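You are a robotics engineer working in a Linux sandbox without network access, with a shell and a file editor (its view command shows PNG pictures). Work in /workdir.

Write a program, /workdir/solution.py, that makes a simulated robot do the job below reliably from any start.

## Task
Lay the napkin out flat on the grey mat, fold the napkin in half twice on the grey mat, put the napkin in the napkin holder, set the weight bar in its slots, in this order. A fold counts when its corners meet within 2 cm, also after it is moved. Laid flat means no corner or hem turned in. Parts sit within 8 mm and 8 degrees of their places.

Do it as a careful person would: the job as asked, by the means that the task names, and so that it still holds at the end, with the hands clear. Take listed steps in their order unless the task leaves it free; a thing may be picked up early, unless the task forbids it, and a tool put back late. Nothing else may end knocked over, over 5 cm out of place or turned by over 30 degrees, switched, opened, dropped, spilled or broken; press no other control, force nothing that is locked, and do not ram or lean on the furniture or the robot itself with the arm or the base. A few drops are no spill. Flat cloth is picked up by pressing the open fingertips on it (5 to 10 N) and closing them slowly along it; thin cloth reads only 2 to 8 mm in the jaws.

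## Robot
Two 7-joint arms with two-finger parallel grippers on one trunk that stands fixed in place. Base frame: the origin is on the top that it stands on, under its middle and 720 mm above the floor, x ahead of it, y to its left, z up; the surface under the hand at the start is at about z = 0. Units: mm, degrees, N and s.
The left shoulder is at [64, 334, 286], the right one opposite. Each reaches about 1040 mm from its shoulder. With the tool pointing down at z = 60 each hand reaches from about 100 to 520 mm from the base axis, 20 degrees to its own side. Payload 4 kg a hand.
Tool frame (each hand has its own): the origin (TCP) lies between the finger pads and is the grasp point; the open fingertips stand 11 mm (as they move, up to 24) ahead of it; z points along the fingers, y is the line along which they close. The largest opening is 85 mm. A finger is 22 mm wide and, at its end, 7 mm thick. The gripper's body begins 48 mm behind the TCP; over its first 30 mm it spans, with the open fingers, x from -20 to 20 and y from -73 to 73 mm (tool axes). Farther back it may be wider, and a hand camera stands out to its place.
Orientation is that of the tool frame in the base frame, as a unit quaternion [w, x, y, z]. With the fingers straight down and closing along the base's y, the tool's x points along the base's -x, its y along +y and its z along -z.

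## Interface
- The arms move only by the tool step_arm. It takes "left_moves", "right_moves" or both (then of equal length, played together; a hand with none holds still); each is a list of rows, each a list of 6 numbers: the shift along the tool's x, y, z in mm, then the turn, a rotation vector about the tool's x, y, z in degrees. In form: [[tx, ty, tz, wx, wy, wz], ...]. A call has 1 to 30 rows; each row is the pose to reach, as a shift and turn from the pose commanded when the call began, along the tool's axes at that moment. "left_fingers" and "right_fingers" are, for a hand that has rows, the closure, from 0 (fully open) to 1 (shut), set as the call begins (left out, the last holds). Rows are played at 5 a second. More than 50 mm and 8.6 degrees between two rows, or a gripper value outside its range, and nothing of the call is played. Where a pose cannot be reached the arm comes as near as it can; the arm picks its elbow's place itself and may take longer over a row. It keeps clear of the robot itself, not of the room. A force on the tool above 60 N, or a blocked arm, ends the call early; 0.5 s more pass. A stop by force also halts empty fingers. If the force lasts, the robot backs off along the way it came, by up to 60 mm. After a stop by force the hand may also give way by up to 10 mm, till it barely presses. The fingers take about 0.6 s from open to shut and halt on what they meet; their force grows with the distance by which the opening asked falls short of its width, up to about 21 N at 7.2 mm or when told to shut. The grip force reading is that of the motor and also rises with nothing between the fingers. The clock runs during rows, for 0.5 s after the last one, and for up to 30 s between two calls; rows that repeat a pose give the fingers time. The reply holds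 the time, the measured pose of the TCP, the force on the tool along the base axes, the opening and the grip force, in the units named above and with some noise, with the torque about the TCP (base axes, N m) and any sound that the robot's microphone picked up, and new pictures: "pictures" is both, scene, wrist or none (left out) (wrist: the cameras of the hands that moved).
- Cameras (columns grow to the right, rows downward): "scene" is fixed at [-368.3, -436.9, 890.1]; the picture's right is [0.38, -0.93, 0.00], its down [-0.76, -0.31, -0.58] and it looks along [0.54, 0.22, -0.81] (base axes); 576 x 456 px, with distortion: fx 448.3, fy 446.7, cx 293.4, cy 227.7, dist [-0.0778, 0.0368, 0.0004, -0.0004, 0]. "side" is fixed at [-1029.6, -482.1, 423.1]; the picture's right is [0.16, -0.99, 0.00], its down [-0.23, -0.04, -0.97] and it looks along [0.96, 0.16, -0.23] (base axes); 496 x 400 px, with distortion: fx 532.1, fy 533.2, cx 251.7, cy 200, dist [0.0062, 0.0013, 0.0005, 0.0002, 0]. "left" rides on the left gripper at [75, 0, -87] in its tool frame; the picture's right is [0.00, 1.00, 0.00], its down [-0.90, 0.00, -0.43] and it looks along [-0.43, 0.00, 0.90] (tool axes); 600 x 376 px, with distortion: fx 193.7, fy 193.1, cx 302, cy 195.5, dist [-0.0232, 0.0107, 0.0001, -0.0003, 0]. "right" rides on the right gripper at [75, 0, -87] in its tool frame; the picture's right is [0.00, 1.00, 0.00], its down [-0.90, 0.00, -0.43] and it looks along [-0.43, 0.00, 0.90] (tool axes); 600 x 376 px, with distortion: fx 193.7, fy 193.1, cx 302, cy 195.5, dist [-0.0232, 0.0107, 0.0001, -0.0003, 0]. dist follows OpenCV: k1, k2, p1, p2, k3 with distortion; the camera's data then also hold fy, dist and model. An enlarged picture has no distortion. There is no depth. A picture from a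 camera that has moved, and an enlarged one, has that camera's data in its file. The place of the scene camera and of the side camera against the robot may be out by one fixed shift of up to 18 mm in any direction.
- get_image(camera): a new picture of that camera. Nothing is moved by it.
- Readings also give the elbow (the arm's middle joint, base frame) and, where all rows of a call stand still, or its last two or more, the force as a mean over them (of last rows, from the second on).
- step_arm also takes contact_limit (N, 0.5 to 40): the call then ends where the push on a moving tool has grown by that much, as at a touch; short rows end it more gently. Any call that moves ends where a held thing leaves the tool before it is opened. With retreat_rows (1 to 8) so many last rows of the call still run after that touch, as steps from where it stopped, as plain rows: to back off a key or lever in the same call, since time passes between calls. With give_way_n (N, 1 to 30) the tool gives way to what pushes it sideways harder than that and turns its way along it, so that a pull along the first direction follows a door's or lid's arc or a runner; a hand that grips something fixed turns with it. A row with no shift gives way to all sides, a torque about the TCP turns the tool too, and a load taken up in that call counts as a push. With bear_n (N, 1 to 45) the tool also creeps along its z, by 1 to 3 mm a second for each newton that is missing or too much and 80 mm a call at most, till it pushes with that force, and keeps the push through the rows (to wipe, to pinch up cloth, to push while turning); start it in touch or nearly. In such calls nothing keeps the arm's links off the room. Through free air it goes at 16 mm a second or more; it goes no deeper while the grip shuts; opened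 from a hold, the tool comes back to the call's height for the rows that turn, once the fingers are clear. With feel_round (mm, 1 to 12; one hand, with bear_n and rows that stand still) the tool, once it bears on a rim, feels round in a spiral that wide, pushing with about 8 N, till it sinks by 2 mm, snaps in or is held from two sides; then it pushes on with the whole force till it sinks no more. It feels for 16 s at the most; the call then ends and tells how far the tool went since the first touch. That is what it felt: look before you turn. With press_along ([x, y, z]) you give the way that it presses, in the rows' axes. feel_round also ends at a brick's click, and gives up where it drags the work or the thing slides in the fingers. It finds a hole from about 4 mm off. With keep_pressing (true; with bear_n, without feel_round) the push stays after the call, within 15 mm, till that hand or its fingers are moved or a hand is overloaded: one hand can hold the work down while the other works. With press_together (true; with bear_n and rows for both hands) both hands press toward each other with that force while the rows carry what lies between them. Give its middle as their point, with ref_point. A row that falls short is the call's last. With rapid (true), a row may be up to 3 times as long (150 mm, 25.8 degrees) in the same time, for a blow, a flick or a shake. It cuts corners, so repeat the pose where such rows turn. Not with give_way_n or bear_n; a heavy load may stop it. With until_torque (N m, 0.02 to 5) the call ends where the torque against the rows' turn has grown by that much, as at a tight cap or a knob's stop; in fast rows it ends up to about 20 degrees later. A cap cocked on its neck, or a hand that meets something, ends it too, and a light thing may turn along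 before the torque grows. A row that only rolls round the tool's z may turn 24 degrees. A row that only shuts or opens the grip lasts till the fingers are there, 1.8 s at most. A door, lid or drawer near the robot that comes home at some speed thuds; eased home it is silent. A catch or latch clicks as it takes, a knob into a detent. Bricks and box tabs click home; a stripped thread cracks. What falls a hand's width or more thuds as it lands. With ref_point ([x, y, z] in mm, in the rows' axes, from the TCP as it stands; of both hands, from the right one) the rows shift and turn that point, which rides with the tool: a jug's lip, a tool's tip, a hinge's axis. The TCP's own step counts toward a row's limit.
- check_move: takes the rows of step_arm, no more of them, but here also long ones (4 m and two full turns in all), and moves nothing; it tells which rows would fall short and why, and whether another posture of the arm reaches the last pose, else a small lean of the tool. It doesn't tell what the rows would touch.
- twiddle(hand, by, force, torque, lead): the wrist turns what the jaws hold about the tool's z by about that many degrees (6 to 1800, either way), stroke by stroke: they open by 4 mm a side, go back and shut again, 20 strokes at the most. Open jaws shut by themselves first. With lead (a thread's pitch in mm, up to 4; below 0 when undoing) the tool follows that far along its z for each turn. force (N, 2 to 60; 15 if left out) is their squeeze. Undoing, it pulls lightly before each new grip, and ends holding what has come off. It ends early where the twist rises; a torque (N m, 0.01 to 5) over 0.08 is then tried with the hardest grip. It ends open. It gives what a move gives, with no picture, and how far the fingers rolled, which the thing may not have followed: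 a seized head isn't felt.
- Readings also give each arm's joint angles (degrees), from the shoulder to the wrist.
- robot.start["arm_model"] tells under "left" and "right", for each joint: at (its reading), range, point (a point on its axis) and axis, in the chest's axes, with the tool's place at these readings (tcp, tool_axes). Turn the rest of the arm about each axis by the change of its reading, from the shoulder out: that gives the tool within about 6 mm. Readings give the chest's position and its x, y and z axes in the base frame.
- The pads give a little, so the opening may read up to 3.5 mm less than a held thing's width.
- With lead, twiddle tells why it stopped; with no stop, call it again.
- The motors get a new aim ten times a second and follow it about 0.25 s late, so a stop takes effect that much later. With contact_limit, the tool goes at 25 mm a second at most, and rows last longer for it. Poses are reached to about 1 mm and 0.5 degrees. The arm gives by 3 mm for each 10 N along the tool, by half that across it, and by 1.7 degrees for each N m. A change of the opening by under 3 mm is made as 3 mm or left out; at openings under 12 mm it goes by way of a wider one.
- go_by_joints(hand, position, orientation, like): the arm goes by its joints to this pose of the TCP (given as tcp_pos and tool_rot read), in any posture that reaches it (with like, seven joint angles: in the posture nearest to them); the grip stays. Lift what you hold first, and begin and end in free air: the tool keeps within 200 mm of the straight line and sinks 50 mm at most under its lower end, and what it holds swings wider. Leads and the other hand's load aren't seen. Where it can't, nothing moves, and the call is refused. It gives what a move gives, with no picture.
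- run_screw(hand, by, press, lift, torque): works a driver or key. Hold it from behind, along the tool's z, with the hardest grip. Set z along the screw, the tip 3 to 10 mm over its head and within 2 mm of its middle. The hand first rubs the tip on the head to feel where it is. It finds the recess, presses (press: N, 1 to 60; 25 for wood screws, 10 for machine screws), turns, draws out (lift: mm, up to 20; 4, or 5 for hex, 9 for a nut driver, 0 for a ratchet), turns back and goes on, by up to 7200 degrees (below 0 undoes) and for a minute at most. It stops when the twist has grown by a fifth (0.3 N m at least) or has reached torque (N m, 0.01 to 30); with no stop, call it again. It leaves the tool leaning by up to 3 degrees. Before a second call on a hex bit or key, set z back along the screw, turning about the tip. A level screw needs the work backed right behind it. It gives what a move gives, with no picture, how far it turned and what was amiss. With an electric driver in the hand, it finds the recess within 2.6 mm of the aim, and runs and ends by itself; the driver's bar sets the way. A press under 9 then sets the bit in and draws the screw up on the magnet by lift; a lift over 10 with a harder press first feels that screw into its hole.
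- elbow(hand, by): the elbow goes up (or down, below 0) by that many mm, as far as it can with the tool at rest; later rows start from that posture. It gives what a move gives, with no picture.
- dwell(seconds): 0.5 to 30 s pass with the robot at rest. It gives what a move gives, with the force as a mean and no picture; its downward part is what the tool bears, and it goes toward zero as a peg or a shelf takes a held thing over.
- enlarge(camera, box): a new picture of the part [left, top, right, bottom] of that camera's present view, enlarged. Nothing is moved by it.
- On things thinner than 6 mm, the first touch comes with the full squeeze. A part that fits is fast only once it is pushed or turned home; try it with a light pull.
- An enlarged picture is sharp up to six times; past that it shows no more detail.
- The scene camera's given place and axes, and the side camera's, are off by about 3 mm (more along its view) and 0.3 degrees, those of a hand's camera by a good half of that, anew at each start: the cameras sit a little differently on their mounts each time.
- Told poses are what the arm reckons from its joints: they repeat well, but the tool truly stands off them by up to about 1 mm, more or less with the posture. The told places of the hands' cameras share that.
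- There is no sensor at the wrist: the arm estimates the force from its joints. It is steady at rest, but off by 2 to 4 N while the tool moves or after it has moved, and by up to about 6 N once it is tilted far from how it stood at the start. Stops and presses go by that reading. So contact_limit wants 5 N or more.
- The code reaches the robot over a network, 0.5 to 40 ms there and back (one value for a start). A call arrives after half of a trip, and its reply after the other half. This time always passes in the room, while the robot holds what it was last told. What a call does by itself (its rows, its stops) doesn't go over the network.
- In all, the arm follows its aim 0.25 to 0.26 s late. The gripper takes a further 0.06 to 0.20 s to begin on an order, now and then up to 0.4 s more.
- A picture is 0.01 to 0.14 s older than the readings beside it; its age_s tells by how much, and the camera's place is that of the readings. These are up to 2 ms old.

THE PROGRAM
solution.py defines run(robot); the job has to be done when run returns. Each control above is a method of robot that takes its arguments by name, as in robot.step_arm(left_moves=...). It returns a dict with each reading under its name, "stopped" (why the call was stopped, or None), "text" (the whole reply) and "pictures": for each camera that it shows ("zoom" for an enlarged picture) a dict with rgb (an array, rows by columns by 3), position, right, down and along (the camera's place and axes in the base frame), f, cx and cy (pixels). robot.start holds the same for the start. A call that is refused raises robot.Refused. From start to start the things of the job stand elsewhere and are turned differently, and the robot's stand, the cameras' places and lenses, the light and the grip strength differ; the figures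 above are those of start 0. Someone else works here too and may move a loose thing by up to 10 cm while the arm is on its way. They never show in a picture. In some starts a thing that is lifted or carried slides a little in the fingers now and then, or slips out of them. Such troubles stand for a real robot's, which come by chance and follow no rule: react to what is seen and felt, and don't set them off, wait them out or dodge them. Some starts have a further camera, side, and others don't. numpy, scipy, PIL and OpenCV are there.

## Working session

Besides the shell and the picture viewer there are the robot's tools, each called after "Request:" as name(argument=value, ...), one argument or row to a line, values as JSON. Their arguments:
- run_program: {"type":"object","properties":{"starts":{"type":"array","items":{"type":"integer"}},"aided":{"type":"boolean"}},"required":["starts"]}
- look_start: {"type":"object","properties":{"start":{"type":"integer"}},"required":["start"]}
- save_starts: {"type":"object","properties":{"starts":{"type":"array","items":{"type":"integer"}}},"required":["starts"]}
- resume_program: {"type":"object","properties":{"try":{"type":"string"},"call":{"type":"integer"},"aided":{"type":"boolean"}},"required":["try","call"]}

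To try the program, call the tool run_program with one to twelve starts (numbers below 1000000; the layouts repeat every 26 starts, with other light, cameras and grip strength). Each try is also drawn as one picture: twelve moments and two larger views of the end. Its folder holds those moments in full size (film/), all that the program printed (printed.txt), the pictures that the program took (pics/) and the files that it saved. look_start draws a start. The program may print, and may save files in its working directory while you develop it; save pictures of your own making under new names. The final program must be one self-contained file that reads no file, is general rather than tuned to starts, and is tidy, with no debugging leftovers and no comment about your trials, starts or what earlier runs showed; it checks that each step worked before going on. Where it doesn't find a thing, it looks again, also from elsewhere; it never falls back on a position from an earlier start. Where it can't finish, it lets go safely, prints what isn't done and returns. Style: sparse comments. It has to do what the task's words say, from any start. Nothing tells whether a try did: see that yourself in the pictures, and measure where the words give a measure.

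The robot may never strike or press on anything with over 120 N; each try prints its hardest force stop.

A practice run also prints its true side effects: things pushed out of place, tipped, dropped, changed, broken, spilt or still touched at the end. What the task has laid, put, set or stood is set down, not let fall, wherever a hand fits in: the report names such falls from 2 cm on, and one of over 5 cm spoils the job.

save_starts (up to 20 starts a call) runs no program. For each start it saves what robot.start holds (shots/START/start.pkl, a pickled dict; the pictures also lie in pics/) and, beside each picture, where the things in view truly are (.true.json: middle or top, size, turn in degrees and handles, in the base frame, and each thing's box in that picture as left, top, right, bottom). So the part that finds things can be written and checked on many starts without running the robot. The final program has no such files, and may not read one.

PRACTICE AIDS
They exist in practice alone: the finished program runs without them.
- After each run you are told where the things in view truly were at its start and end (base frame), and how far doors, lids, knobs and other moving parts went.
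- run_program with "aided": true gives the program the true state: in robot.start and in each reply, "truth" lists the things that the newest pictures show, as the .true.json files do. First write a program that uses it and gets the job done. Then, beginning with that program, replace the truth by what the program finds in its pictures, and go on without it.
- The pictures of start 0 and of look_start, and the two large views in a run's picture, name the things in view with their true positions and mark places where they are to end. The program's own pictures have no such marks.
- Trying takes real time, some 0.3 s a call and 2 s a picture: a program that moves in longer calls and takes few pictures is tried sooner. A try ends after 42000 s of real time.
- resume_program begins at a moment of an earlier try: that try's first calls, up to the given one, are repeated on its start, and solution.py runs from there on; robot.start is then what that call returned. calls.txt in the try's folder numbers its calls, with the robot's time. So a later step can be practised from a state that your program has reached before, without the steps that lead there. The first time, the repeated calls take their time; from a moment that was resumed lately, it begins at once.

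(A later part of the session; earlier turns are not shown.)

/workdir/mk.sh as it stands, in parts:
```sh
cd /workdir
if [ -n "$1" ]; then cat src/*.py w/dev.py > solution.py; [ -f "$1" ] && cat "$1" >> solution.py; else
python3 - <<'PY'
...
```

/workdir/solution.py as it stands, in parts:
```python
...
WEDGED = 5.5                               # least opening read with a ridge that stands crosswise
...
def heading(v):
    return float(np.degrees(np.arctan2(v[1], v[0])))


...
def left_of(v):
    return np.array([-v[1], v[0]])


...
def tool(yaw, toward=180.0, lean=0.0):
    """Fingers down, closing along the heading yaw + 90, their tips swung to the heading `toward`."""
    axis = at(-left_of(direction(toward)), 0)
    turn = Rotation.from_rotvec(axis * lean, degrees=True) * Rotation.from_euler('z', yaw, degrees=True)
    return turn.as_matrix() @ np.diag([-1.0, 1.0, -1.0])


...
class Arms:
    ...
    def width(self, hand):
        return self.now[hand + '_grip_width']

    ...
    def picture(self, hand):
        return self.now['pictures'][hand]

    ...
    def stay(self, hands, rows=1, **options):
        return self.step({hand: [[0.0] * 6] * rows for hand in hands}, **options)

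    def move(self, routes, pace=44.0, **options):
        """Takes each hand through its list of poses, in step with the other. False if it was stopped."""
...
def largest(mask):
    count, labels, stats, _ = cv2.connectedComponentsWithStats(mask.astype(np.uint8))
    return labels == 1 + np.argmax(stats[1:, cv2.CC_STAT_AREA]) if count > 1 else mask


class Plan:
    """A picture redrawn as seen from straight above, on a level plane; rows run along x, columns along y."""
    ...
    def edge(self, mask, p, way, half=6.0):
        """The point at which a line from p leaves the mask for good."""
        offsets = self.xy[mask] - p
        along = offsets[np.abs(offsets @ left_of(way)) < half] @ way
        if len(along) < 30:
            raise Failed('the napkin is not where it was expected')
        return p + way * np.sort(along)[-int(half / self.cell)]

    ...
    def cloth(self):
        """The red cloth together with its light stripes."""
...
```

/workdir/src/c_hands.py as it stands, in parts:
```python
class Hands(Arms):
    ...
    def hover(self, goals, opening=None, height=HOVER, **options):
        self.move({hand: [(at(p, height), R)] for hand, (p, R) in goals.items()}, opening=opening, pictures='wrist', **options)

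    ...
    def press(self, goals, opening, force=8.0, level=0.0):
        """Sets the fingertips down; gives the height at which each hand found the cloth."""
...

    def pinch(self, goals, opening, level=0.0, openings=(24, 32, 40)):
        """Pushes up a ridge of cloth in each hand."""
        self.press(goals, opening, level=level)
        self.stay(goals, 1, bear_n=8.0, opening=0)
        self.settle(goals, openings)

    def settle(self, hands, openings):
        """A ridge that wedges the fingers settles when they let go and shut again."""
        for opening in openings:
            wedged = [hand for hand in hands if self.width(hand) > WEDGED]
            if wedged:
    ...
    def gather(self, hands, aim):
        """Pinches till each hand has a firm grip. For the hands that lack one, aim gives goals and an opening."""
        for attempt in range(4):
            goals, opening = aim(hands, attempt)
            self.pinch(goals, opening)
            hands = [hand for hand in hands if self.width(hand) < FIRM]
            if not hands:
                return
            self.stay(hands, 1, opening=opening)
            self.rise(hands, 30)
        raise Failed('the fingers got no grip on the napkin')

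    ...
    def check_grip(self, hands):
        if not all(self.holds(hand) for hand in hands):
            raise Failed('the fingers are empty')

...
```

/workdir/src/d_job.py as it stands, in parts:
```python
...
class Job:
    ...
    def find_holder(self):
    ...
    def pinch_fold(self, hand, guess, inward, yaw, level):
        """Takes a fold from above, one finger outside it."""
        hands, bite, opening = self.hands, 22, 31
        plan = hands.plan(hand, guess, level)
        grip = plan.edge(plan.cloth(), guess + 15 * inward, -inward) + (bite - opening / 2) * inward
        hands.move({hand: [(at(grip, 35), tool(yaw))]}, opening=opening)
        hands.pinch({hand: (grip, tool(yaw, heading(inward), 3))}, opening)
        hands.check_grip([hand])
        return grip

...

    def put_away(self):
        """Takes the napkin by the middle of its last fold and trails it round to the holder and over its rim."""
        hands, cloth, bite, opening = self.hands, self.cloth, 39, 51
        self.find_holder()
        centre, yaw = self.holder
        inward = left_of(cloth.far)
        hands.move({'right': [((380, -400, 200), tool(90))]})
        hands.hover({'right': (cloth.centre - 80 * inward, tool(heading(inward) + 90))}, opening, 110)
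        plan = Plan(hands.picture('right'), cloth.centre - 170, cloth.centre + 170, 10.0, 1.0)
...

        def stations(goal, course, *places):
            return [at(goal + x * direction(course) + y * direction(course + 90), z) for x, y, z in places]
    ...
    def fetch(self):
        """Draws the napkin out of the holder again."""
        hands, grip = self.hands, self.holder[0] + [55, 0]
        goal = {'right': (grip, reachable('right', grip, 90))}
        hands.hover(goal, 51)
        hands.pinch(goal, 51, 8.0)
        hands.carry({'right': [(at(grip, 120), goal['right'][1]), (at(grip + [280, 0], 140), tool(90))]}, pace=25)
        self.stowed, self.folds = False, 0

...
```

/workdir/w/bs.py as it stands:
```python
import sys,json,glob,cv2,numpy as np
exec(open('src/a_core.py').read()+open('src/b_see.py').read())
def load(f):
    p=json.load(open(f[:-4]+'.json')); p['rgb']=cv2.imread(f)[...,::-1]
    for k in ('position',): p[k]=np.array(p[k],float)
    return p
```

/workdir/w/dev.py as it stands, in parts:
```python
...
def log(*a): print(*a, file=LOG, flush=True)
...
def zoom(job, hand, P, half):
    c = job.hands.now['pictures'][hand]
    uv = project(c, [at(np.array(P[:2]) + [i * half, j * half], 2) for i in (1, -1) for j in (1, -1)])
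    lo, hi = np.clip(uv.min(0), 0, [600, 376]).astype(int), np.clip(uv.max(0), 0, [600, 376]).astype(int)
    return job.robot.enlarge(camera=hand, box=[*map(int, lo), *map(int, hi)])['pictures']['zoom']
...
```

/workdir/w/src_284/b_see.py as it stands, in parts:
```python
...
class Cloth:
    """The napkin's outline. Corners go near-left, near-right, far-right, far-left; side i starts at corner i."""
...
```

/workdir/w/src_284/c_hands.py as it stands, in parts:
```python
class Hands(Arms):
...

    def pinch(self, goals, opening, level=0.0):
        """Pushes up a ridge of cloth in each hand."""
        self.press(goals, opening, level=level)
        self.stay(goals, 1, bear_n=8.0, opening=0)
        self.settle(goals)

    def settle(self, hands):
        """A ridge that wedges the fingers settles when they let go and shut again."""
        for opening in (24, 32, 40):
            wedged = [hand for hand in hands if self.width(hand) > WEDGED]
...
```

View /workdir/runs/316_start210/film.png

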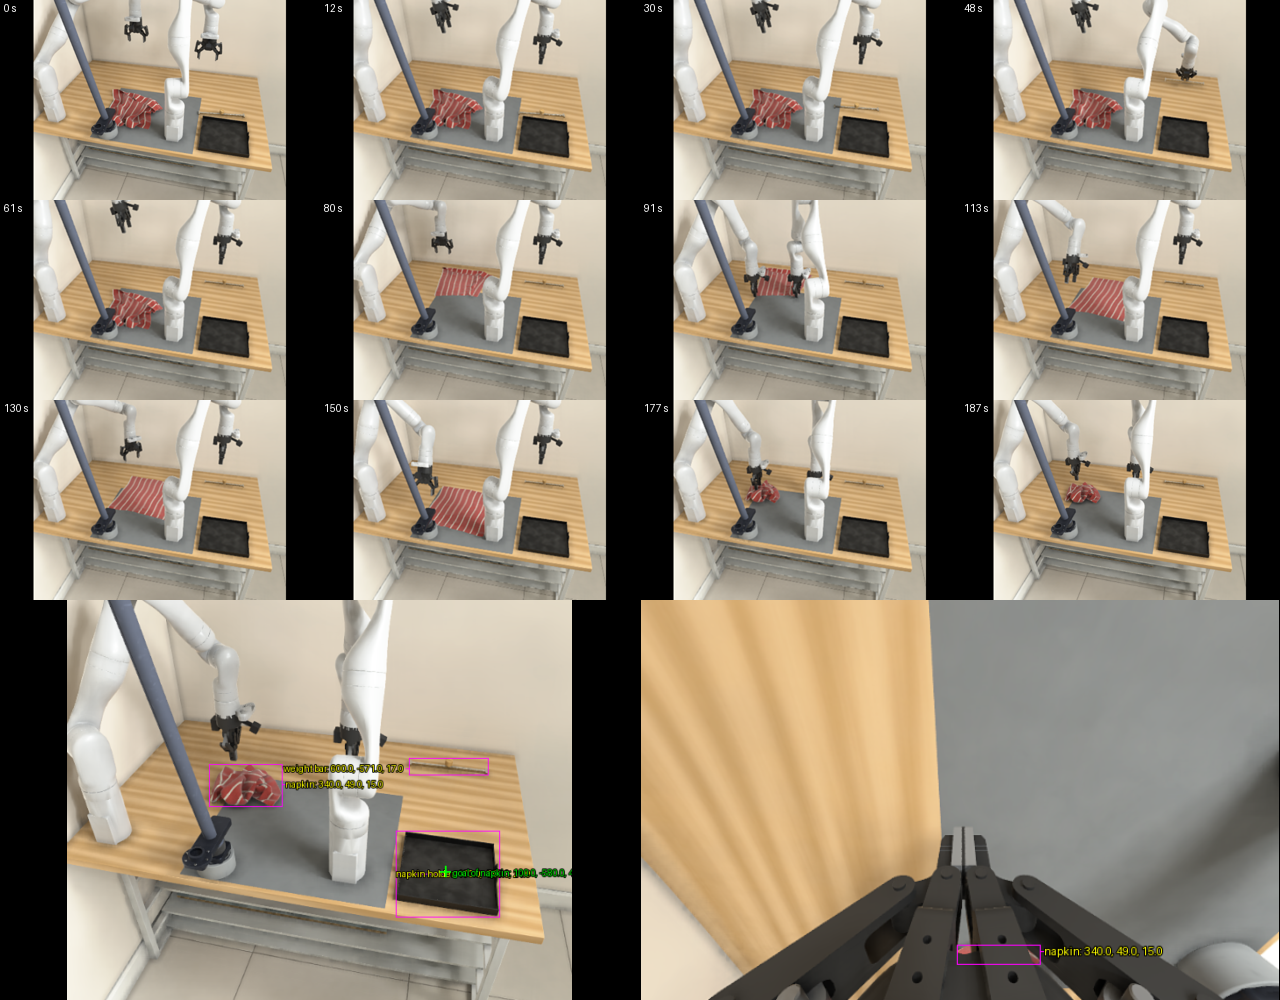

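```bash
cd /workdir && cat > w/tipu.py <<'E'
import sys,re,glob,numpy as np
N=0
for run in sys.argv[1:]:
  for d in sorted(glob.glob('runs/%s_start*'%run)):
    try:
        L=open(d+'/log.txt').read().split('\n'); n=next(i for i,l in enumerate(L) if l.startswith('pat_down'))
        c=lambda l:np.array(eval(l[l.index('|')+1:l.rindex(']')+1]))
        e=next(i for i in range(n,n+12) if L[i].startswith('hover'))
        f=lambda i:c(L[i])[3]-c(L[i])[0]
        tip=np.array(eval(re.search(r' l(\[.*?\])',L[n-3])[1])); N+=1
        if f(n)[0]<-2: print(d[5:],L[n+1].split()[1],'in hand',c(L[n-3])[3]-tip,'held',f(n-3),'rel',f(n),'brushed',f(n+2),'end',f(e))
    except Exception as x: print(d[5:],'-')
print(N)
E
python3 w/tipu.py 216 224 240 258 264 311
```

```text
258_start277 -
311_start210 t179.2 in hand [ 1  1 -2] held [-40   8  28] rel [-14   4   1] brushed [-13   6   3] end [-15   5   1]
311_start291 t174.8 in hand [0 4 0] held [-43   8  32] rel [-6  7  2] brushed [-7  9  3] end [-1  9  1]
71
```

```bash
cd /workdir && for d in runs/311_start*; do grep "^put_away\|  P next_step" $d/log.txt | python3 -c "
import sys,re
o=[]
for l in sys.stdin:
    o.append(l.split()[-1] if l.startswith('  P') else re.findall(r'w(\d+\.\d)',l)[1])
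print('$d'[-3:],'/'.join(x for x in o if 0<float(x)<20),end='  ')"; done; echo
python3 - <<'E'
p='src/c_hands.py'; s=open(p).read()
s=s.replace('''    def pinch(self, goals, opening, level=0.0, openings=(24, 32, 40)):
        """Pushes up a ridge of cloth in each hand."""
        self.press(goals, opening, level=level)
        self.stay(goals, 1, bear_n=8.0, opening=0)
        self.settle(goals, openings)

    def settle(self, hands, openings):
        """A ridge that wedges the fingers settles when they let go and shut again."""
        for opening in openings:
''','''    def pinch(self, goals, opening, level=0.0):
        """Pushes up a ridge of cloth in each hand."""
        self.press(goals, opening, level=level)
        self.stay(goals, 1, bear_n=8.0, opening=0)

    def settle(self, hands):
        """A ridge that wedges the fingers settles when they let go and shut again."""
        for opening in (24, 32, 40):
''')
s=s.replace("""            self.pinch(goals, opening)
""","""            self.pinch(goals, opening)
            self.settle(goals)
""")
open(p,'w').write(s)
p='src/d_job.py'; s=open(p).read()
s=s.replace("""        hands.pinch({hand: (grip, tool(yaw, heading(inward), 3))}, opening)
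""","""        hands.pinch({hand: (grip, tool(yaw, heading(inward), 3))}, opening)
        hands.settle([hand])
""")
s=s.replace("""        hands.pinch(goal, 51, 8.0)
""","""        hands.pinch(goal, 51, 8.0)
        hands.settle(goal)
""")
a=s.index("    def put_away(self):"); b=s.index("        def stations(goal, course")
s=s[:a]+'''    def take_packet(self, inward):
        """Pinches the middle of the last fold. Where it wedges the fingers, they shut again leaning the other way."""
        hands, centre, bite, opening = self.hands, self.cloth.centre, 39, 51
        yaw = heading(inward) + 90
        hands.move({'right': [((380, -400, 200), tool(90))]})
        hands.hover({'right': (centre - 80 * inward, tool(yaw))}, opening, 110)
        plan = Plan(hands.picture('right'), centre - 170, centre + 170, 10.0, 1.0)
        grip = plan.edge(largest(plan.cloth()), centre, -inward, 10) + (bite - opening / 2) * inward
        hands.pinch({'right': (grip, tool(yaw, heading(inward), 10))}, opening)
        for lean in (-10, -18):
            if hands.width('right') > WEDGED:
                hands.stay(['right'], 1, opening=24)
                hands.move({'right': [(hands.tip('right') + (0, 0, 2), tool(yaw, heading(inward), lean))]})
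                hands.stay(['right'], 1, opening=0)
        hands.check_grip(['right'])
        return grip

    def put_away(self):
        """Trails the folded napkin round to the holder and over its rim."""
        hands, inward = self.hands, left_of(self.cloth.far)
        self.find_holder()
        centre, yaw = self.holder
        grip = self.take_packet(inward)

'''+s[b:]
open(p,'w').write(s)
p='w/dev.py'; s=open(p).read()
s=s.replace("def pinch(self, goals, opening, level=0.0, openings=(24, 32, 40)):","def pinch(self, goals, opening, level=0.0):").replace("    self.settle(goals, openings)\n","")
open(p,'w').write(s)
E
grep -n "pinch(" src/*.py; sh mk.sh && cp solution.py w/final_319.py && python3 -m pyflakes solution.py 2>/dev/null; awk 'length>130' solution.py | wc -l
```

```text
210 2.3/2.3/2.3  217 10.9/4.8/2.6/2.6  224 2.4/2.4/2.4  225 8.5/9.7/2.3/2.3/2.3  241 2.4/2.4/2.4  245 10.8/10.4/2.9/2.9/2.9  249 2.7/2.3/2.7  260 11.2/2.3/2.3/2.3  272 11.6/2.7/2.7/2.7  279 11.6/3.6/3.2/3.2  285 2.3/2.3/2.3  291 2.3/2.3/2.3  
src/c_hands.py:30:    def pinch(self, goals, opening, level=0.0):
src/c_hands.py:47:            self.pinch(goals, opening)
src/d_job.py:115:        hands.pinch({hand: (grip, tool(yaw, heading(inward), 3))}, opening)
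src/d_job.py:394:        hands.pinch({'right': (grip, tool(yaw, heading(inward), 10))}, opening)
src/d_job.py:464:        hands.pinch(goal, 51, 8.0)
1307 solution.py
0
```

Request:
run_program(
  starts=[324,325,326,327,328,329,330,331,332,333,334,335],
)

```text
start 324: the program ran to its end; ended at 363 s after 187 calls; force stops 0; side effects: none; picture: runs/319_start324/film.png
truly, at the start (base frame, mm): napkin middle [193.0, -150.0, 11.0], its own corners [[129.0, 37.0, 1.0], [25.0, -216.0, 1.0], [153.0, -303.0, 2.0], [294.0, -48.0, 3.0]], 53% lying open; grey mat top [182.0, -180.0, 0.0], turned -90.0 degrees; napkin holder top [100.0, -580.0, 4.0], turned -90.0 degrees; weight bar middle [278.0, -510.0, 17.0], turned 93.0 degrees
truly, at the end (base frame, mm): napkin middle [96.0, -581.0, 8.0], its own corners [[181.0, -674.0, 5.0], [183.0, -667.0, 10.0], [184.0, -671.0, 10.0], [185.0, -677.0, 5.0]], 25% lying open; grey mat top [182.0, -180.0, 0.0], turned -90.0 degrees; napkin holder top [100.0, -580.0, 4.0], turned -90.0 degrees; weight bar middle [101.0, -581.0, 35.0], turned 90.0 degrees; napkin holder middle [100.0, -580.0, 21.0], turned -90.0 degrees

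start 325: the program ran to its end; ended at 461 s after 238 calls; force stops 0; side effects: none; picture: runs/319_start325/film.png
truly, at the start (base frame, mm): napkin middle [233.0, -118.0, 10.0], its own corners [[52.0, -37.0, 1.0], [171.0, -284.0, 1.0], [328.0, -260.0, 4.0], [222.0, 45.0, 1.0]], 53% lying open; grey mat top [182.0, -180.0, 0.0], turned -90.0 degrees; napkin holder top [100.0, -580.0, 4.0], turned -90.0 degrees; weight bar middle [298.0, -532.0, 17.0], turned -82.0 degrees; napkin holder middle [100.0, -580.0, 21.0], turned -90.0 degrees
truly, at the end (base frame, mm): napkin middle [107.0, -589.0, 8.0], its own corners [[191.0, -687.0, 5.0], [187.0, -676.0, 11.0], [194.0, -679.0, 11.0], [193.0, -687.0, 6.0]], 26% lying open; grey mat top [182.0, -180.0, 0.0], turned -90.0 degrees; napkin holder top [100.0, -580.0, 4.0], turned -90.0 degrees; weight bar middle [100.0, -581.0, 35.0], turned -90.0 degrees; napkin holder middle [100.0, -580.0, 21.0], turned -90.0 degrees

start 326: the program ran to its end; ended at 576 s after 299 calls; force stops 0; side effects: none; picture: runs/319_start326/film.png
truly, at the start (base frame, mm): napkin middle [218.0, -121.0, 11.0], its own corners [[155.0, 64.0, 1.0], [55.0, -190.0, 1.0], [170.0, -231.0, 19.0], [315.0, -20.0, 4.0]], 52% lying open; grey mat top [182.0, -180.0, 0.0], turned -90.0 degrees; napkin holder top [100.0, -580.0, 4.0], turned -90.0 degrees; weight bar middle [280.0, -570.0, 17.0], turned -98.0 degrees; napkin holder middle [100.0, -580.0, 21.0], turned -90.0 degrees
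truly, at the end (base frame, mm): napkin middle [107.0, -582.0, 8.0], its own corners [[203.0, -671.0, 5.0], [186.0, -668.0, 12.0], [198.0, -670.0, 10.0], [197.0, -676.0, 5.0]], 26% lying open; grey mat top [182.0, -180.0, 0.0], turned -90.0 degrees; napkin holder top [100.0, -580.0, 4.0], turned -90.0 degrees; weight bar middle [101.0, -580.0, 35.0], turned -90.0 degrees; napkin holder middle [100.0, -580.0, 21.0], turned -90.0 degrees

start 327: the program ran to its end; ended at 447 s after 230 calls; force stops 0; side effects: none; picture: runs/319_start327/film.png
truly, at the start (base frame, mm): napkin middle [253.0, -35.0, 11.0], its own corners [[91.0, 86.0, 1.0], [154.0, -182.0, 1.0], [311.0, -185.0, 3.0], [283.0, 127.0, 2.0]], 54% lying open; grey mat top [182.0, -180.0, 0.0], turned -90.0 degrees; napkin holder top [100.0, -580.0, 4.0], turned -90.0 degrees; weight bar middle [294.0, -616.0, 17.0], turned -77.0 degrees; napkin holder middle [100.0, -580.0, 21.0], turned -90.0 degrees
truly, at the end (base frame, mm): napkin middle [103.0, -584.0, 8.0], its own corners [[192.0, -673.0, 5.0], [183.0, -673.0, 12.0], [194.0, -674.0, 12.0], [190.0, -680.0, 5.0]], 27% lying open; grey mat top [182.0, -180.0, 0.0], turned -90.0 degrees; napkin holder top [100.0, -580.0, 4.0], turned -90.0 degrees; weight bar middle [100.0, -581.0, 35.0], turned -90.0 degrees; napkin holder middle [100.0, -580.0, 21.0], turned -90.0 degrees

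start 328: the program ran to its end; ended at 365 s after 185 calls; force stops 0; side effects: none; picture: runs/319_start328/film.png
truly, at the start (base frame, mm): napkin middle [270.0, -94.0, 10.0], its own corners [[187.0, 85.0, 1.0], [112.0, -180.0, 1.0], [231.0, -221.0, 9.0], [381.0, 42.0, 1.0]], 54% lying open; grey mat top [182.0, -180.0, 0.0], turned -90.0 degrees; napkin holder top [100.0, -580.0, 4.0], turned -90.0 degrees; weight bar middle [282.0, -525.0, 17.0], turned 96.0 degrees
truly, at the end (base frame, mm): napkin middle [103.0, -578.0, 8.0], its own corners [[196.0, -669.0, 5.0], [188.0, -663.0, 10.0], [195.0, -665.0, 11.0], [195.0, -672.0, 5.0]], 26% lying open; grey mat top [182.0, -180.0, 0.0], turned -90.0 degrees; napkin holder top [100.0, -580.0, 4.0], turned -90.0 degrees; weight bar middle [100.0, -580.0, 35.0], turned 90.0 degrees; napkin holder middle [100.0, -580.0, 21.0], turned -90.0 degrees

start 329: the program ran to its end; ended at 461 s after 248 calls; force stops 0; side effects: none; picture: runs/319_start329/film.png
truly, at the start (base frame, mm): napkin middle [255.0, -62.0, 9.0], its own corners [[172.0, 120.0, 8.0], [97.0, -141.0, 1.0], [232.0, -210.0, 8.0], [345.0, 53.0, 9.0]], 54% lying open; grey mat top [182.0, -180.0, 0.0], turned -90.0 degrees; napkin holder top [100.0, -580.0, 4.0], turned -90.0 degrees; weight bar middle [300.0, -514.0, 17.0], turned -86.0 degrees; napkin holder middle [100.0, -580.0, 21.0], turned -90.0 degrees
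truly, at the end (base frame, mm): napkin middle [105.0, -577.0, 8.0], its own corners [[199.0, -666.0, 5.0], [190.0, -662.0, 11.0], [199.0, -660.0, 10.0], [199.0, -668.0, 5.0]], 26% lying open; grey mat top [182.0, -180.0, 0.0], turned -90.0 degrees; napkin holder top [100.0, -581.0, 4.0], turned -90.0 degrees; weight bar middle [100.0, -581.0, 35.0], turned -90.0 degrees; napkin holder middle [100.0, -581.0, 21.0], turned -90.0 degrees

start 330: the program ran to its end; ended at 405 s after 211 calls; force stops 0; side effects: none; picture: runs/319_start330/film.png
truly, at the start (base frame, mm): napkin middle [263.0, -122.0, 10.0], its own corners [[116.0, 21.0, 1.0], [142.0, -254.0, 1.0], [280.0, -261.0, 6.0], [336.0, 53.0, 28.0]], 55% lying open; grey mat top [182.0, -180.0, 0.0], turned -90.0 degrees; napkin holder top [100.0, -580.0, 4.0], turned -90.0 degrees; weight bar middle [272.0, -606.0, 17.0], turned -97.0 degrees; napkin holder middle [100.0, -580.0, 21.0], turned -90.0 degrees
truly, at the end (base frame, mm): napkin middle [103.0, -578.0, 8.0], its own corners [[187.0, -669.0, 5.0], [180.0, -672.0, 12.0], [188.0, -671.0, 11.0], [187.0, -679.0, 5.0]], 26% lying open; grey mat top [182.0, -180.0, 0.0], turned -90.0 degrees; napkin holder top [100.0, -580.0, 4.0], turned -90.0 degrees; weight bar middle [101.0, -579.0, 35.0], turned -90.0 degrees; napkin holder middle [100.0, -580.0, 21.0], turned -90.0 degrees

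start 331: the program ran to its end; ended at 451 s after 235 calls; force stops 0; side effects: none; picture: runs/319_start331/film.png
truly, at the start (base frame, mm): napkin middle [184.0, -84.0, 11.0], its own corners [[92.0, 95.0, 5.0], [24.0, -170.0, 1.0], [146.0, -222.0, 12.0], [303.0, 55.0, 9.0]], 53% lying open; grey mat top [182.0, -180.0, 0.0], turned -90.0 degrees; napkin holder top [100.0, -580.0, 4.0], turned -90.0 degrees; weight bar middle [279.0, -460.0, 17.0], turned 82.0 degrees; napkin holder middle [100.0, -580.0, 21.0], turned -90.0 degrees
truly, at the end (base frame, mm): napkin middle [99.0, -576.0, 8.0], its own corners [[195.0, -661.0, 5.0], [185.0, -658.0, 11.0], [194.0, -658.0, 12.0], [194.0, -668.0, 5.0]], 26% lying open; grey mat top [182.0, -180.0, 0.0], turned -90.0 degrees; napkin holder top [100.0, -580.0, 4.0], turned -90.0 degrees; weight bar middle [99.0, -579.0, 35.0], turned 90.0 degrees; napkin holder middle [100.0, -580.0, 21.0], turned -90.0 degrees

start 332: the program ran to its end; ended at 2210 s after 963 calls; force stops 0; side effects: none; picture: runs/319_start332/film.png
truly, at the start (base frame, mm): napkin middle [206.0, -129.0, 11.0], its own corners [[112.0, 58.0, 1.0], [46.0, -214.0, 1.0], [200.0, -282.0, 4.0], [368.0, 8.0, 4.0]], 58% lying open; grey mat top [182.0, -180.0, 0.0], turned -90.0 degrees; napkin holder top [100.0, -580.0, 4.0], turned -90.0 degrees; weight bar middle [277.0, -476.0, 17.0], turned -90.0 degrees; napkin holder middle [100.0, -580.0, 21.0], turned -90.0 degrees
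truly, at the end (base frame, mm): napkin middle [518.0, -56.0, 3.0], its own corners [[340.0, -260.0, 1.0], [646.0, -218.0, 9.0], [648.0, 135.0, 1.0], [327.0, 107.0, 13.0]], 93% lying open; grey mat top [182.0, -180.0, 0.0], turned -90.0 degrees; napkin holder top [100.0, -580.0, 4.0], turned -90.0 degrees; weight bar middle [600.0, -571.0, 17.0], turned 91.0 degrees; plate rack leaflet middle [404.0, 120.0, -172.0], turned -90.0 degrees
Not done: lay the napkin flat and fold it; fold it again; put it in the holder; set the weight bar in its slots
Troubles: an arm could not reach its place

start 333: the program ran to its end; ended at 384 s after 191 calls; force stops 0; side effects: none; picture: runs/319_start333/film.png
truly, at the start (base frame, mm): napkin middle [215.0, -169.0, 11.0], its own corners [[146.0, 22.0, 1.0], [54.0, -237.0, 1.0], [178.0, -331.0, 14.0], [307.0, -50.0, 4.0]], 51% lying open; grey mat top [182.0, -180.0, 0.0], turned -90.0 degrees; napkin holder top [100.0, -580.0, 4.0], turned -90.0 degrees; weight bar middle [275.0, -540.0, 17.0], turned -88.0 degrees
truly, at the end (base frame, mm): napkin middle [97.0, -581.0, 9.0], its own corners [[187.0, -673.0, 5.0], [180.0, -666.0, 10.0], [188.0, -669.0, 10.0], [190.0, -674.0, 6.0]], 25% lying open; grey mat top [182.0, -180.0, 0.0], turned -90.0 degrees; napkin holder top [100.0, -580.0, 4.0], turned -90.0 degrees; weight bar middle [99.0, -582.0, 35.0], turned -90.0 degrees; napkin holder middle [100.0, -580.0, 21.0], turned -90.0 degrees

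start 334: the program ran to its end; ended at 421 s after 221 calls; force stops 0; side effects: none; picture: runs/319_start334/film.png
truly, at the start (base frame, mm): napkin middle [252.0, -140.0, 12.0], its own corners [[91.0, -24.0, 1.0], [150.0, -290.0, 1.0], [294.0, -282.0, 10.0], [325.0, 57.0, 27.0]], 52% lying open; grey mat top [182.0, -180.0, 0.0], turned -90.0 degrees; napkin holder top [100.0, -580.0, 4.0], turned -90.0 degrees; weight bar middle [291.0, -479.0, 17.0], turned -89.0 degrees; napkin holder middle [100.0, -580.0, 21.0], turned -90.0 degrees
truly, at the end (base frame, mm): napkin middle [94.0, -582.0, 9.0], its own corners [[187.0, -672.0, 5.0], [179.0, -664.0, 13.0], [189.0, -664.0, 13.0], [186.0, -675.0, 5.0]], 25% lying open; grey mat top [182.0, -180.0, 0.0], turned -90.0 degrees; napkin holder top [100.0, -580.0, 4.0], turned -90.0 degrees; weight bar middle [100.0, -582.0, 35.0], turned -90.0 degrees; napkin holder middle [100.0, -580.0, 21.0], turned -90.0 degrees

start 335: the program ran to its end; ended at 479 s after 257 calls; force stops 0; side effects: none; picture: runs/319_start335/film.png
truly, at the start (base frame, mm): napkin middle [185.0, -159.0, 10.0], its own corners [[74.0, 9.0, 1.0], [41.0, -262.0, 1.0], [164.0, -279.0, 13.0], [278.0, -26.0, 2.0]], 54% lying open; grey mat top [182.0, -180.0, 0.0], turned -90.0 degrees; napkin holder top [100.0, -580.0, 4.0], turned -90.0 degrees; weight bar middle [272.0, -549.0, 17.0], turned -89.0 degrees; napkin holder middle [100.0, -580.0, 21.0], turned -90.0 degrees
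truly, at the end (base frame, mm): napkin middle [104.0, -587.0, 8.0], its own corners [[190.0, -683.0, 5.0], [181.0, -676.0, 11.0], [191.0, -678.0, 11.0], [189.0, -685.0, 5.0]], 26% lying open; grey mat top [182.0, -180.0, 0.0], turned -90.0 degrees; napkin holder top [100.0, -580.0, 4.0], turned -90.0 degrees; weight bar middle [100.0, -581.0, 35.0], turned -90.0 degrees; napkin holder middle [100.0, -580.0, 21.0], turned -90.0 degrees
```

```bash
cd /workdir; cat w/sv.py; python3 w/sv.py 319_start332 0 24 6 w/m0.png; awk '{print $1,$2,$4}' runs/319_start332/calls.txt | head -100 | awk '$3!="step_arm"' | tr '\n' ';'
```

```text
exec(open('w/bs.py').read())
d=sys.argv[1]; a,b=int(sys.argv[2]),int(sys.argv[3]); cols=int(sys.argv[4])
num=lambda f:int(f.split('/')[-1].split('_')[0])
fs=sorted(glob.glob('runs/%s/pics/*zoom.png'%d),key=num)[a:b]; tiles=[]
for f in fs:
    p=load(f); P=Plan(p,(-40,-440),(720,240),2.0); c=Cloth(P,largest(P.cloth()))
    im=np.clip(P.rgb,0,255).astype(np.uint8)[::-1,::-1,::-1].copy(); W=1280//cols
    im=cv2.resize(im,(W,int(W*380/340)),interpolation=cv2.INTER_AREA)
    cv2.putText(im,'%d %s%s%s %.2f'%(num(f),'F'*bool(c.flat()),'S'*bool(c.strip()),'e'*bool(c.even),c.area/SIDE**2),(3,14),0,0.5,(255,0,0),1); tiles.append(im)
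while len(tiles)%cols: tiles.append(tiles[0]*0)
cv2.imwrite(sys.argv[5],np.vstack([np.hstack(tiles[i:i+cols]) for i in range(0,len(tiles),cols)]))
2 5.7 go_by_joints;3 10.6 go_by_joints;4 10.6 enlarge;6 15.7 check_move;16 43.8 go_by_joints;17 44.6 go_by_joints;18 44.6 enlarge;25 62.3 go_by_joints;26 68.1 go_by_joints;27 68.1 enlarge;39 93.3 go_by_joints;40 95.5 go_by_joints;41 95.5 enlarge;55 125.1 go_by_joints;56 133.2 go_by_joints;57 133.2 enlarge;69 155.1 go_by_joints;70 157.3 go_by_joints;71 157.3 enlarge;79 175.8 go_by_joints;80 180.6 go_by_joints;81 180.6 enlarge;
```

View /workdir/w/m0.png

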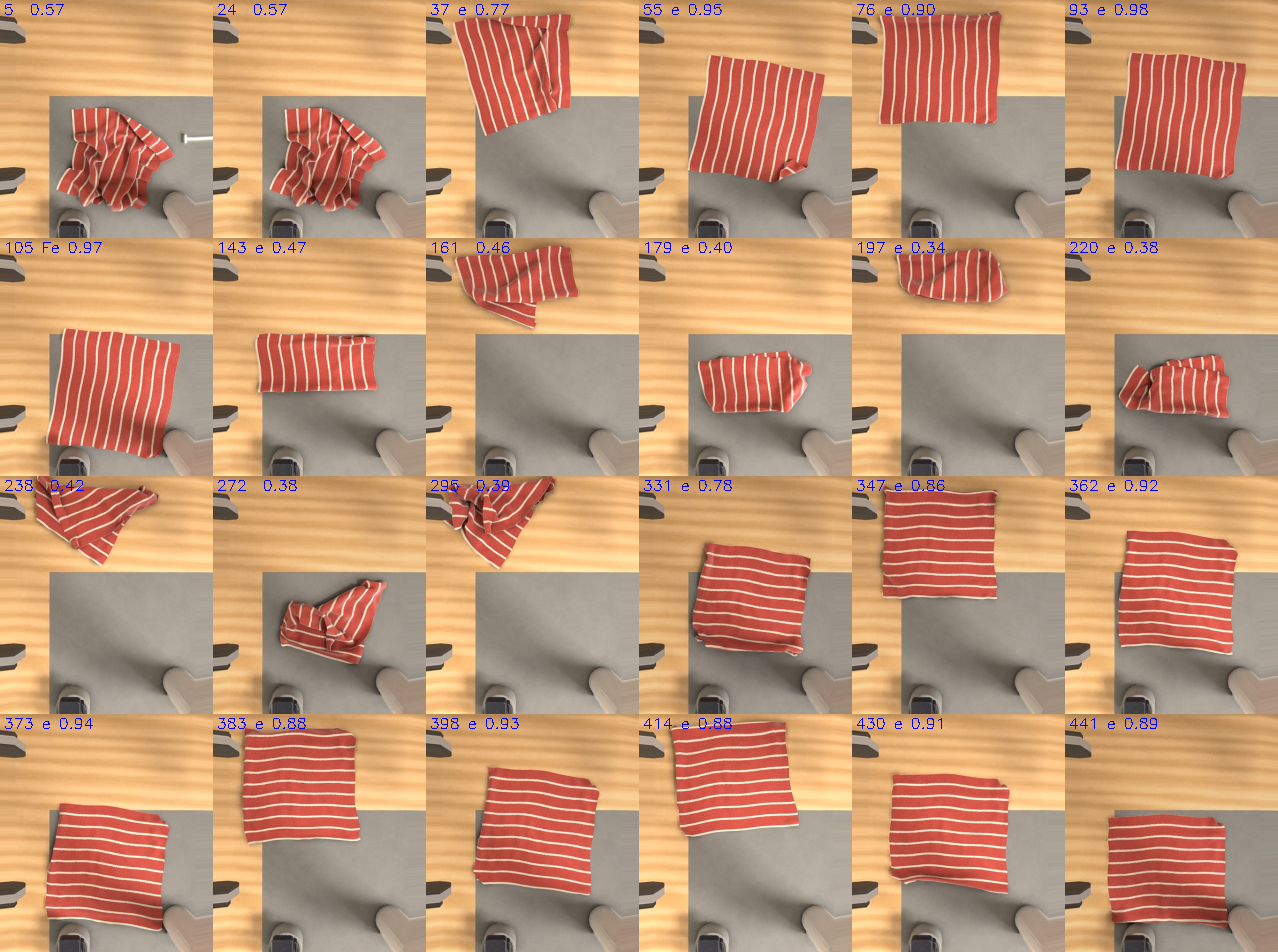

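```bash
cd /workdir && cat > w/ad.py <<'E'
# state after the first draw, by layout: python3 w/ad.py out cols dirs...
exec(open('w/bs.py').read())
cols=int(sys.argv[2]); tiles=[]; num=lambda f:int(f.split('/')[-1].split('_')[0])
for d in sys.argv[3:]:
    for f in sorted(glob.glob('%s/pics/*zoom.png'%d),key=num)[:8]:
        P=Plan(load(f),(250,-300),(700,240),2.0); m=largest(P.cloth())
        if m[150:].sum()>1500:
            c=Cloth(P,m); im=np.clip(P.rgb,0,255).astype(np.uint8)
            for p in c.square[:2]: cv2.drawMarker(im,tuple(int(v) for v in ((p-P.low)/2)[::-1]),(0,0,255),0,8)
            im=im[::-1,::-1,::-1].copy()
            cv2.putText(im,'%s L%d %.0f %.0f'%(d[5:].replace('_start','.'),int(d.split('start')[1])%26,c.lengths[0],heading(c.far)),(3,218),0,0.5,(255,255,255),1); tiles.append(im); break
while len(tiles)%cols: tiles.append(tiles[0]*0)
cv2.imwrite(sys.argv[1],np.vstack([np.hstack(tiles[i:i+cols]) for i in range(0,len(tiles),cols)]))
E
python3 w/ad.py w/m0.png 6 runs/319_start332 runs/269_start306 runs/258_start280 runs/246_start254 runs/225_start228 runs/217_start202 runs/209_start176 runs/319_start32[4-9] runs/319_start33[01345]; ls runs/319_start332/pics | sed -n 9,40p | grep png | tr '\n' ' '
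```

```text
005_zoom.png 006_right.png 009_right.png 013_right.png 024_zoom.png 025_left.png 025_right.png 037_zoom.png 038_left.png 038_right.png 055_zoom.png 057_left.png 057_right.png 076_zoom.png 077_left.png 077_right.png 
```

View /workdir/w/m0.png

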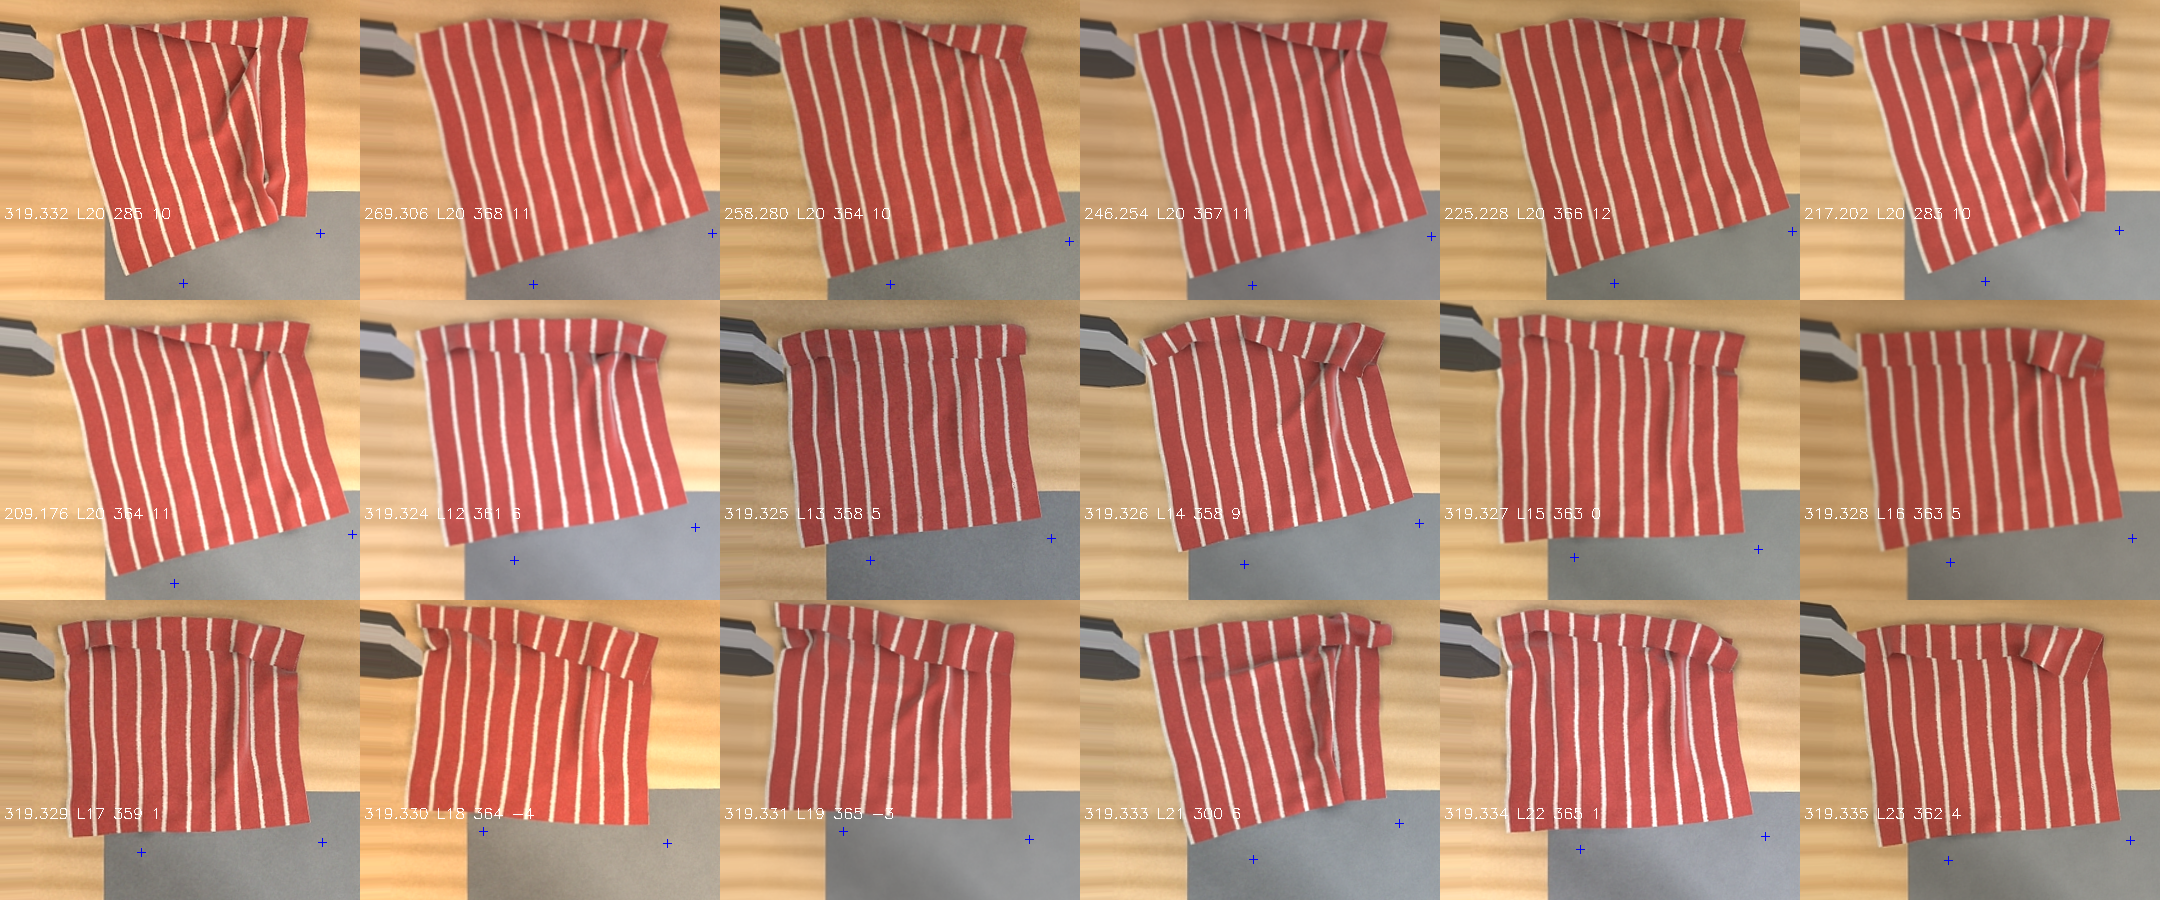

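```bash
cd /workdir && cmp solution.py w/final_319.py && echo same && wc solution.py && python3 -c "import ast;ast.parse(open('solution.py').read());print('ok')" && grep -nE "open\(|pickle|imwrite|\.save|truth|savez|np\.load" solution.py; grep -nE "#" solution.py | head -60; grep -n "print(" solution.py
```

```text
same
 1307  8343 67971 solution.py
ok
11:TIP = 24.0                                 # shut fingertips ahead of the TCP
12:WRIST = 333.0                              # wrist behind the shut fingertips
13:CAMERA = np.array([75.0, 0.0, -87.0])      # hand camera in the tool frame
16:FOOT = 46.0                                # radius of the arms' feet and of the trunk's foot
17:SHOULDER = 156.0                           # the left hand gets no nearer to the right arm's axis
20:SIDE = 375.0                               # of the napkin
21:ASKEW = -5.0                               # turned so, most of the open napkin fits on the mat beside the feet
22:MIDLINE = -111.0                           # of the first fold, where both hands reach their corners
23:BITE, INSET = 31.0, 7.5                    # cloth gathered at a corner; fingers' middle from the side hem
24:TRIM = {'left': -1.5, 'right': 0.0}        # along x, from a corner as a hand's camera shows it to the grip
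25:FIRM = 1.3                                 # least opening read with a ridge of cloth in the fingers
26:DOUBLE = 1.85                              # least opening read with two flat layers
27:WEDGED = 5.5                               # least opening read with a ridge that stands crosswise
28:DEPTH = 31.0                               # of a grip on the faces of the cloth
29:GRIP = 16.0                                # from the corner, for the second fold
30:HELD = 33.0                                # cloth between the pads once they have shut
31:STAGGER = 11.0                             # of the first fold's layers; the second fold takes it up
32:AXLE = 130.0                               # behind the hand; the trailing napkin turns about it
33:TRAIL = 162.0                              # from the hand to the trailing hem
34:RIM, POSTS = 20.0, 42.0                    # heights of the holder
35:PARK = np.array([600.0, -570.0])           # for the bar, clear of the folding and the carrying
36:ROOM = np.array([470.0, -570.0])           # where the bar can be turned
663:    # Looking
703:    # Laying flat
879:    # Folding
912:        # Where the layer falls depends on which corner is freed first.
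1003:    # Putting away
1047:        # Held by a ridge that wedges the fingers, the napkin comes to lie farther on and more to the right.
1070:            # The stripes repeat; the length from the hems to the fold tells roughly how much the top layer lacks.
1100:    # The weight bar
1239:    # The order of things
1306:    print('Not done:', '; '.join(job.undone()))
1307:    print('Troubles:', '; '.join(troubles))
```

```bash
cd /workdir && ls runs/319_start335 runs | tail -30; ls runs/319_start335; f=$(ls shots/*/pics/*scene*.true.json | head -1); echo $f; python3 -c "
import json,sys
d=json.load(open('$f'))
print(json.dumps(d)[:2500])"; for s in $(seq 324 335); do echo "== $s"; tail -n 3 runs/319_start$s/printed.txt | cut -c1-500; done
```

```text
311_start279
311_start285
311_start291
312_start225
313_start225
314_start225
315_start225
316_start210
317_start210
318_start210
319_start324
319_start325
319_start326
319_start327
319_start328
319_start329
319_start330
319_start331
319_start332
319_start333
319_start334
319_start335

runs/319_start335:
calls.txt
film
film.png
pics
printed.txt
solution.py
calls.txt
film
film.png
pics
printed.txt
solution.py
shots/0/pics/000_scene.true.json
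{"time_s": 0.0, "things": [{"name": "napkin", "centre": [184.0, -89.0, 10.0], "corners": [[99.0, 96.0, 8.0], [20.0, -163.0, 1.0], [190.0, -290.0, 2.0], [357.0, 31.0, 1.0]], "top_z": 45.0, "own_corners": [[99.0, 96.0, 8.0], [20.0, -163.0, 1.0], [156.0, -241.0, 4.0], [326.0, 29.0, 2.0]], "lies_open": 0.57, "box": [159, 163, 298, 289]}, {"name": "grey mat", "top": [182.0, -180.0, 0.0], "size": [520.0, 460.0], "yaw": -90.0}, {"name": "napkin holder", "top": [100.0, -580.0, 4.0], "size": [228.0, 228.0], "yaw": -90.0}, {"name": "weight bar", "centre": [299.0, -519.0, 17.0], "size": [256.0, 28.0, 34.0], "yaw": -112.0, "tilt": 0, "foot_top_z": [0.0, 34.0], "box": [381, 207, 477, 279]}]}
== 324
== 325
== 326
== 327
== 328
== 329
== 330
== 331
== 332
Not done: lay the napkin flat and fold it; fold it again; put it in the holder; set the weight bar in its slots
Troubles: an arm could not reach its place
== 333
== 334
== 335
```

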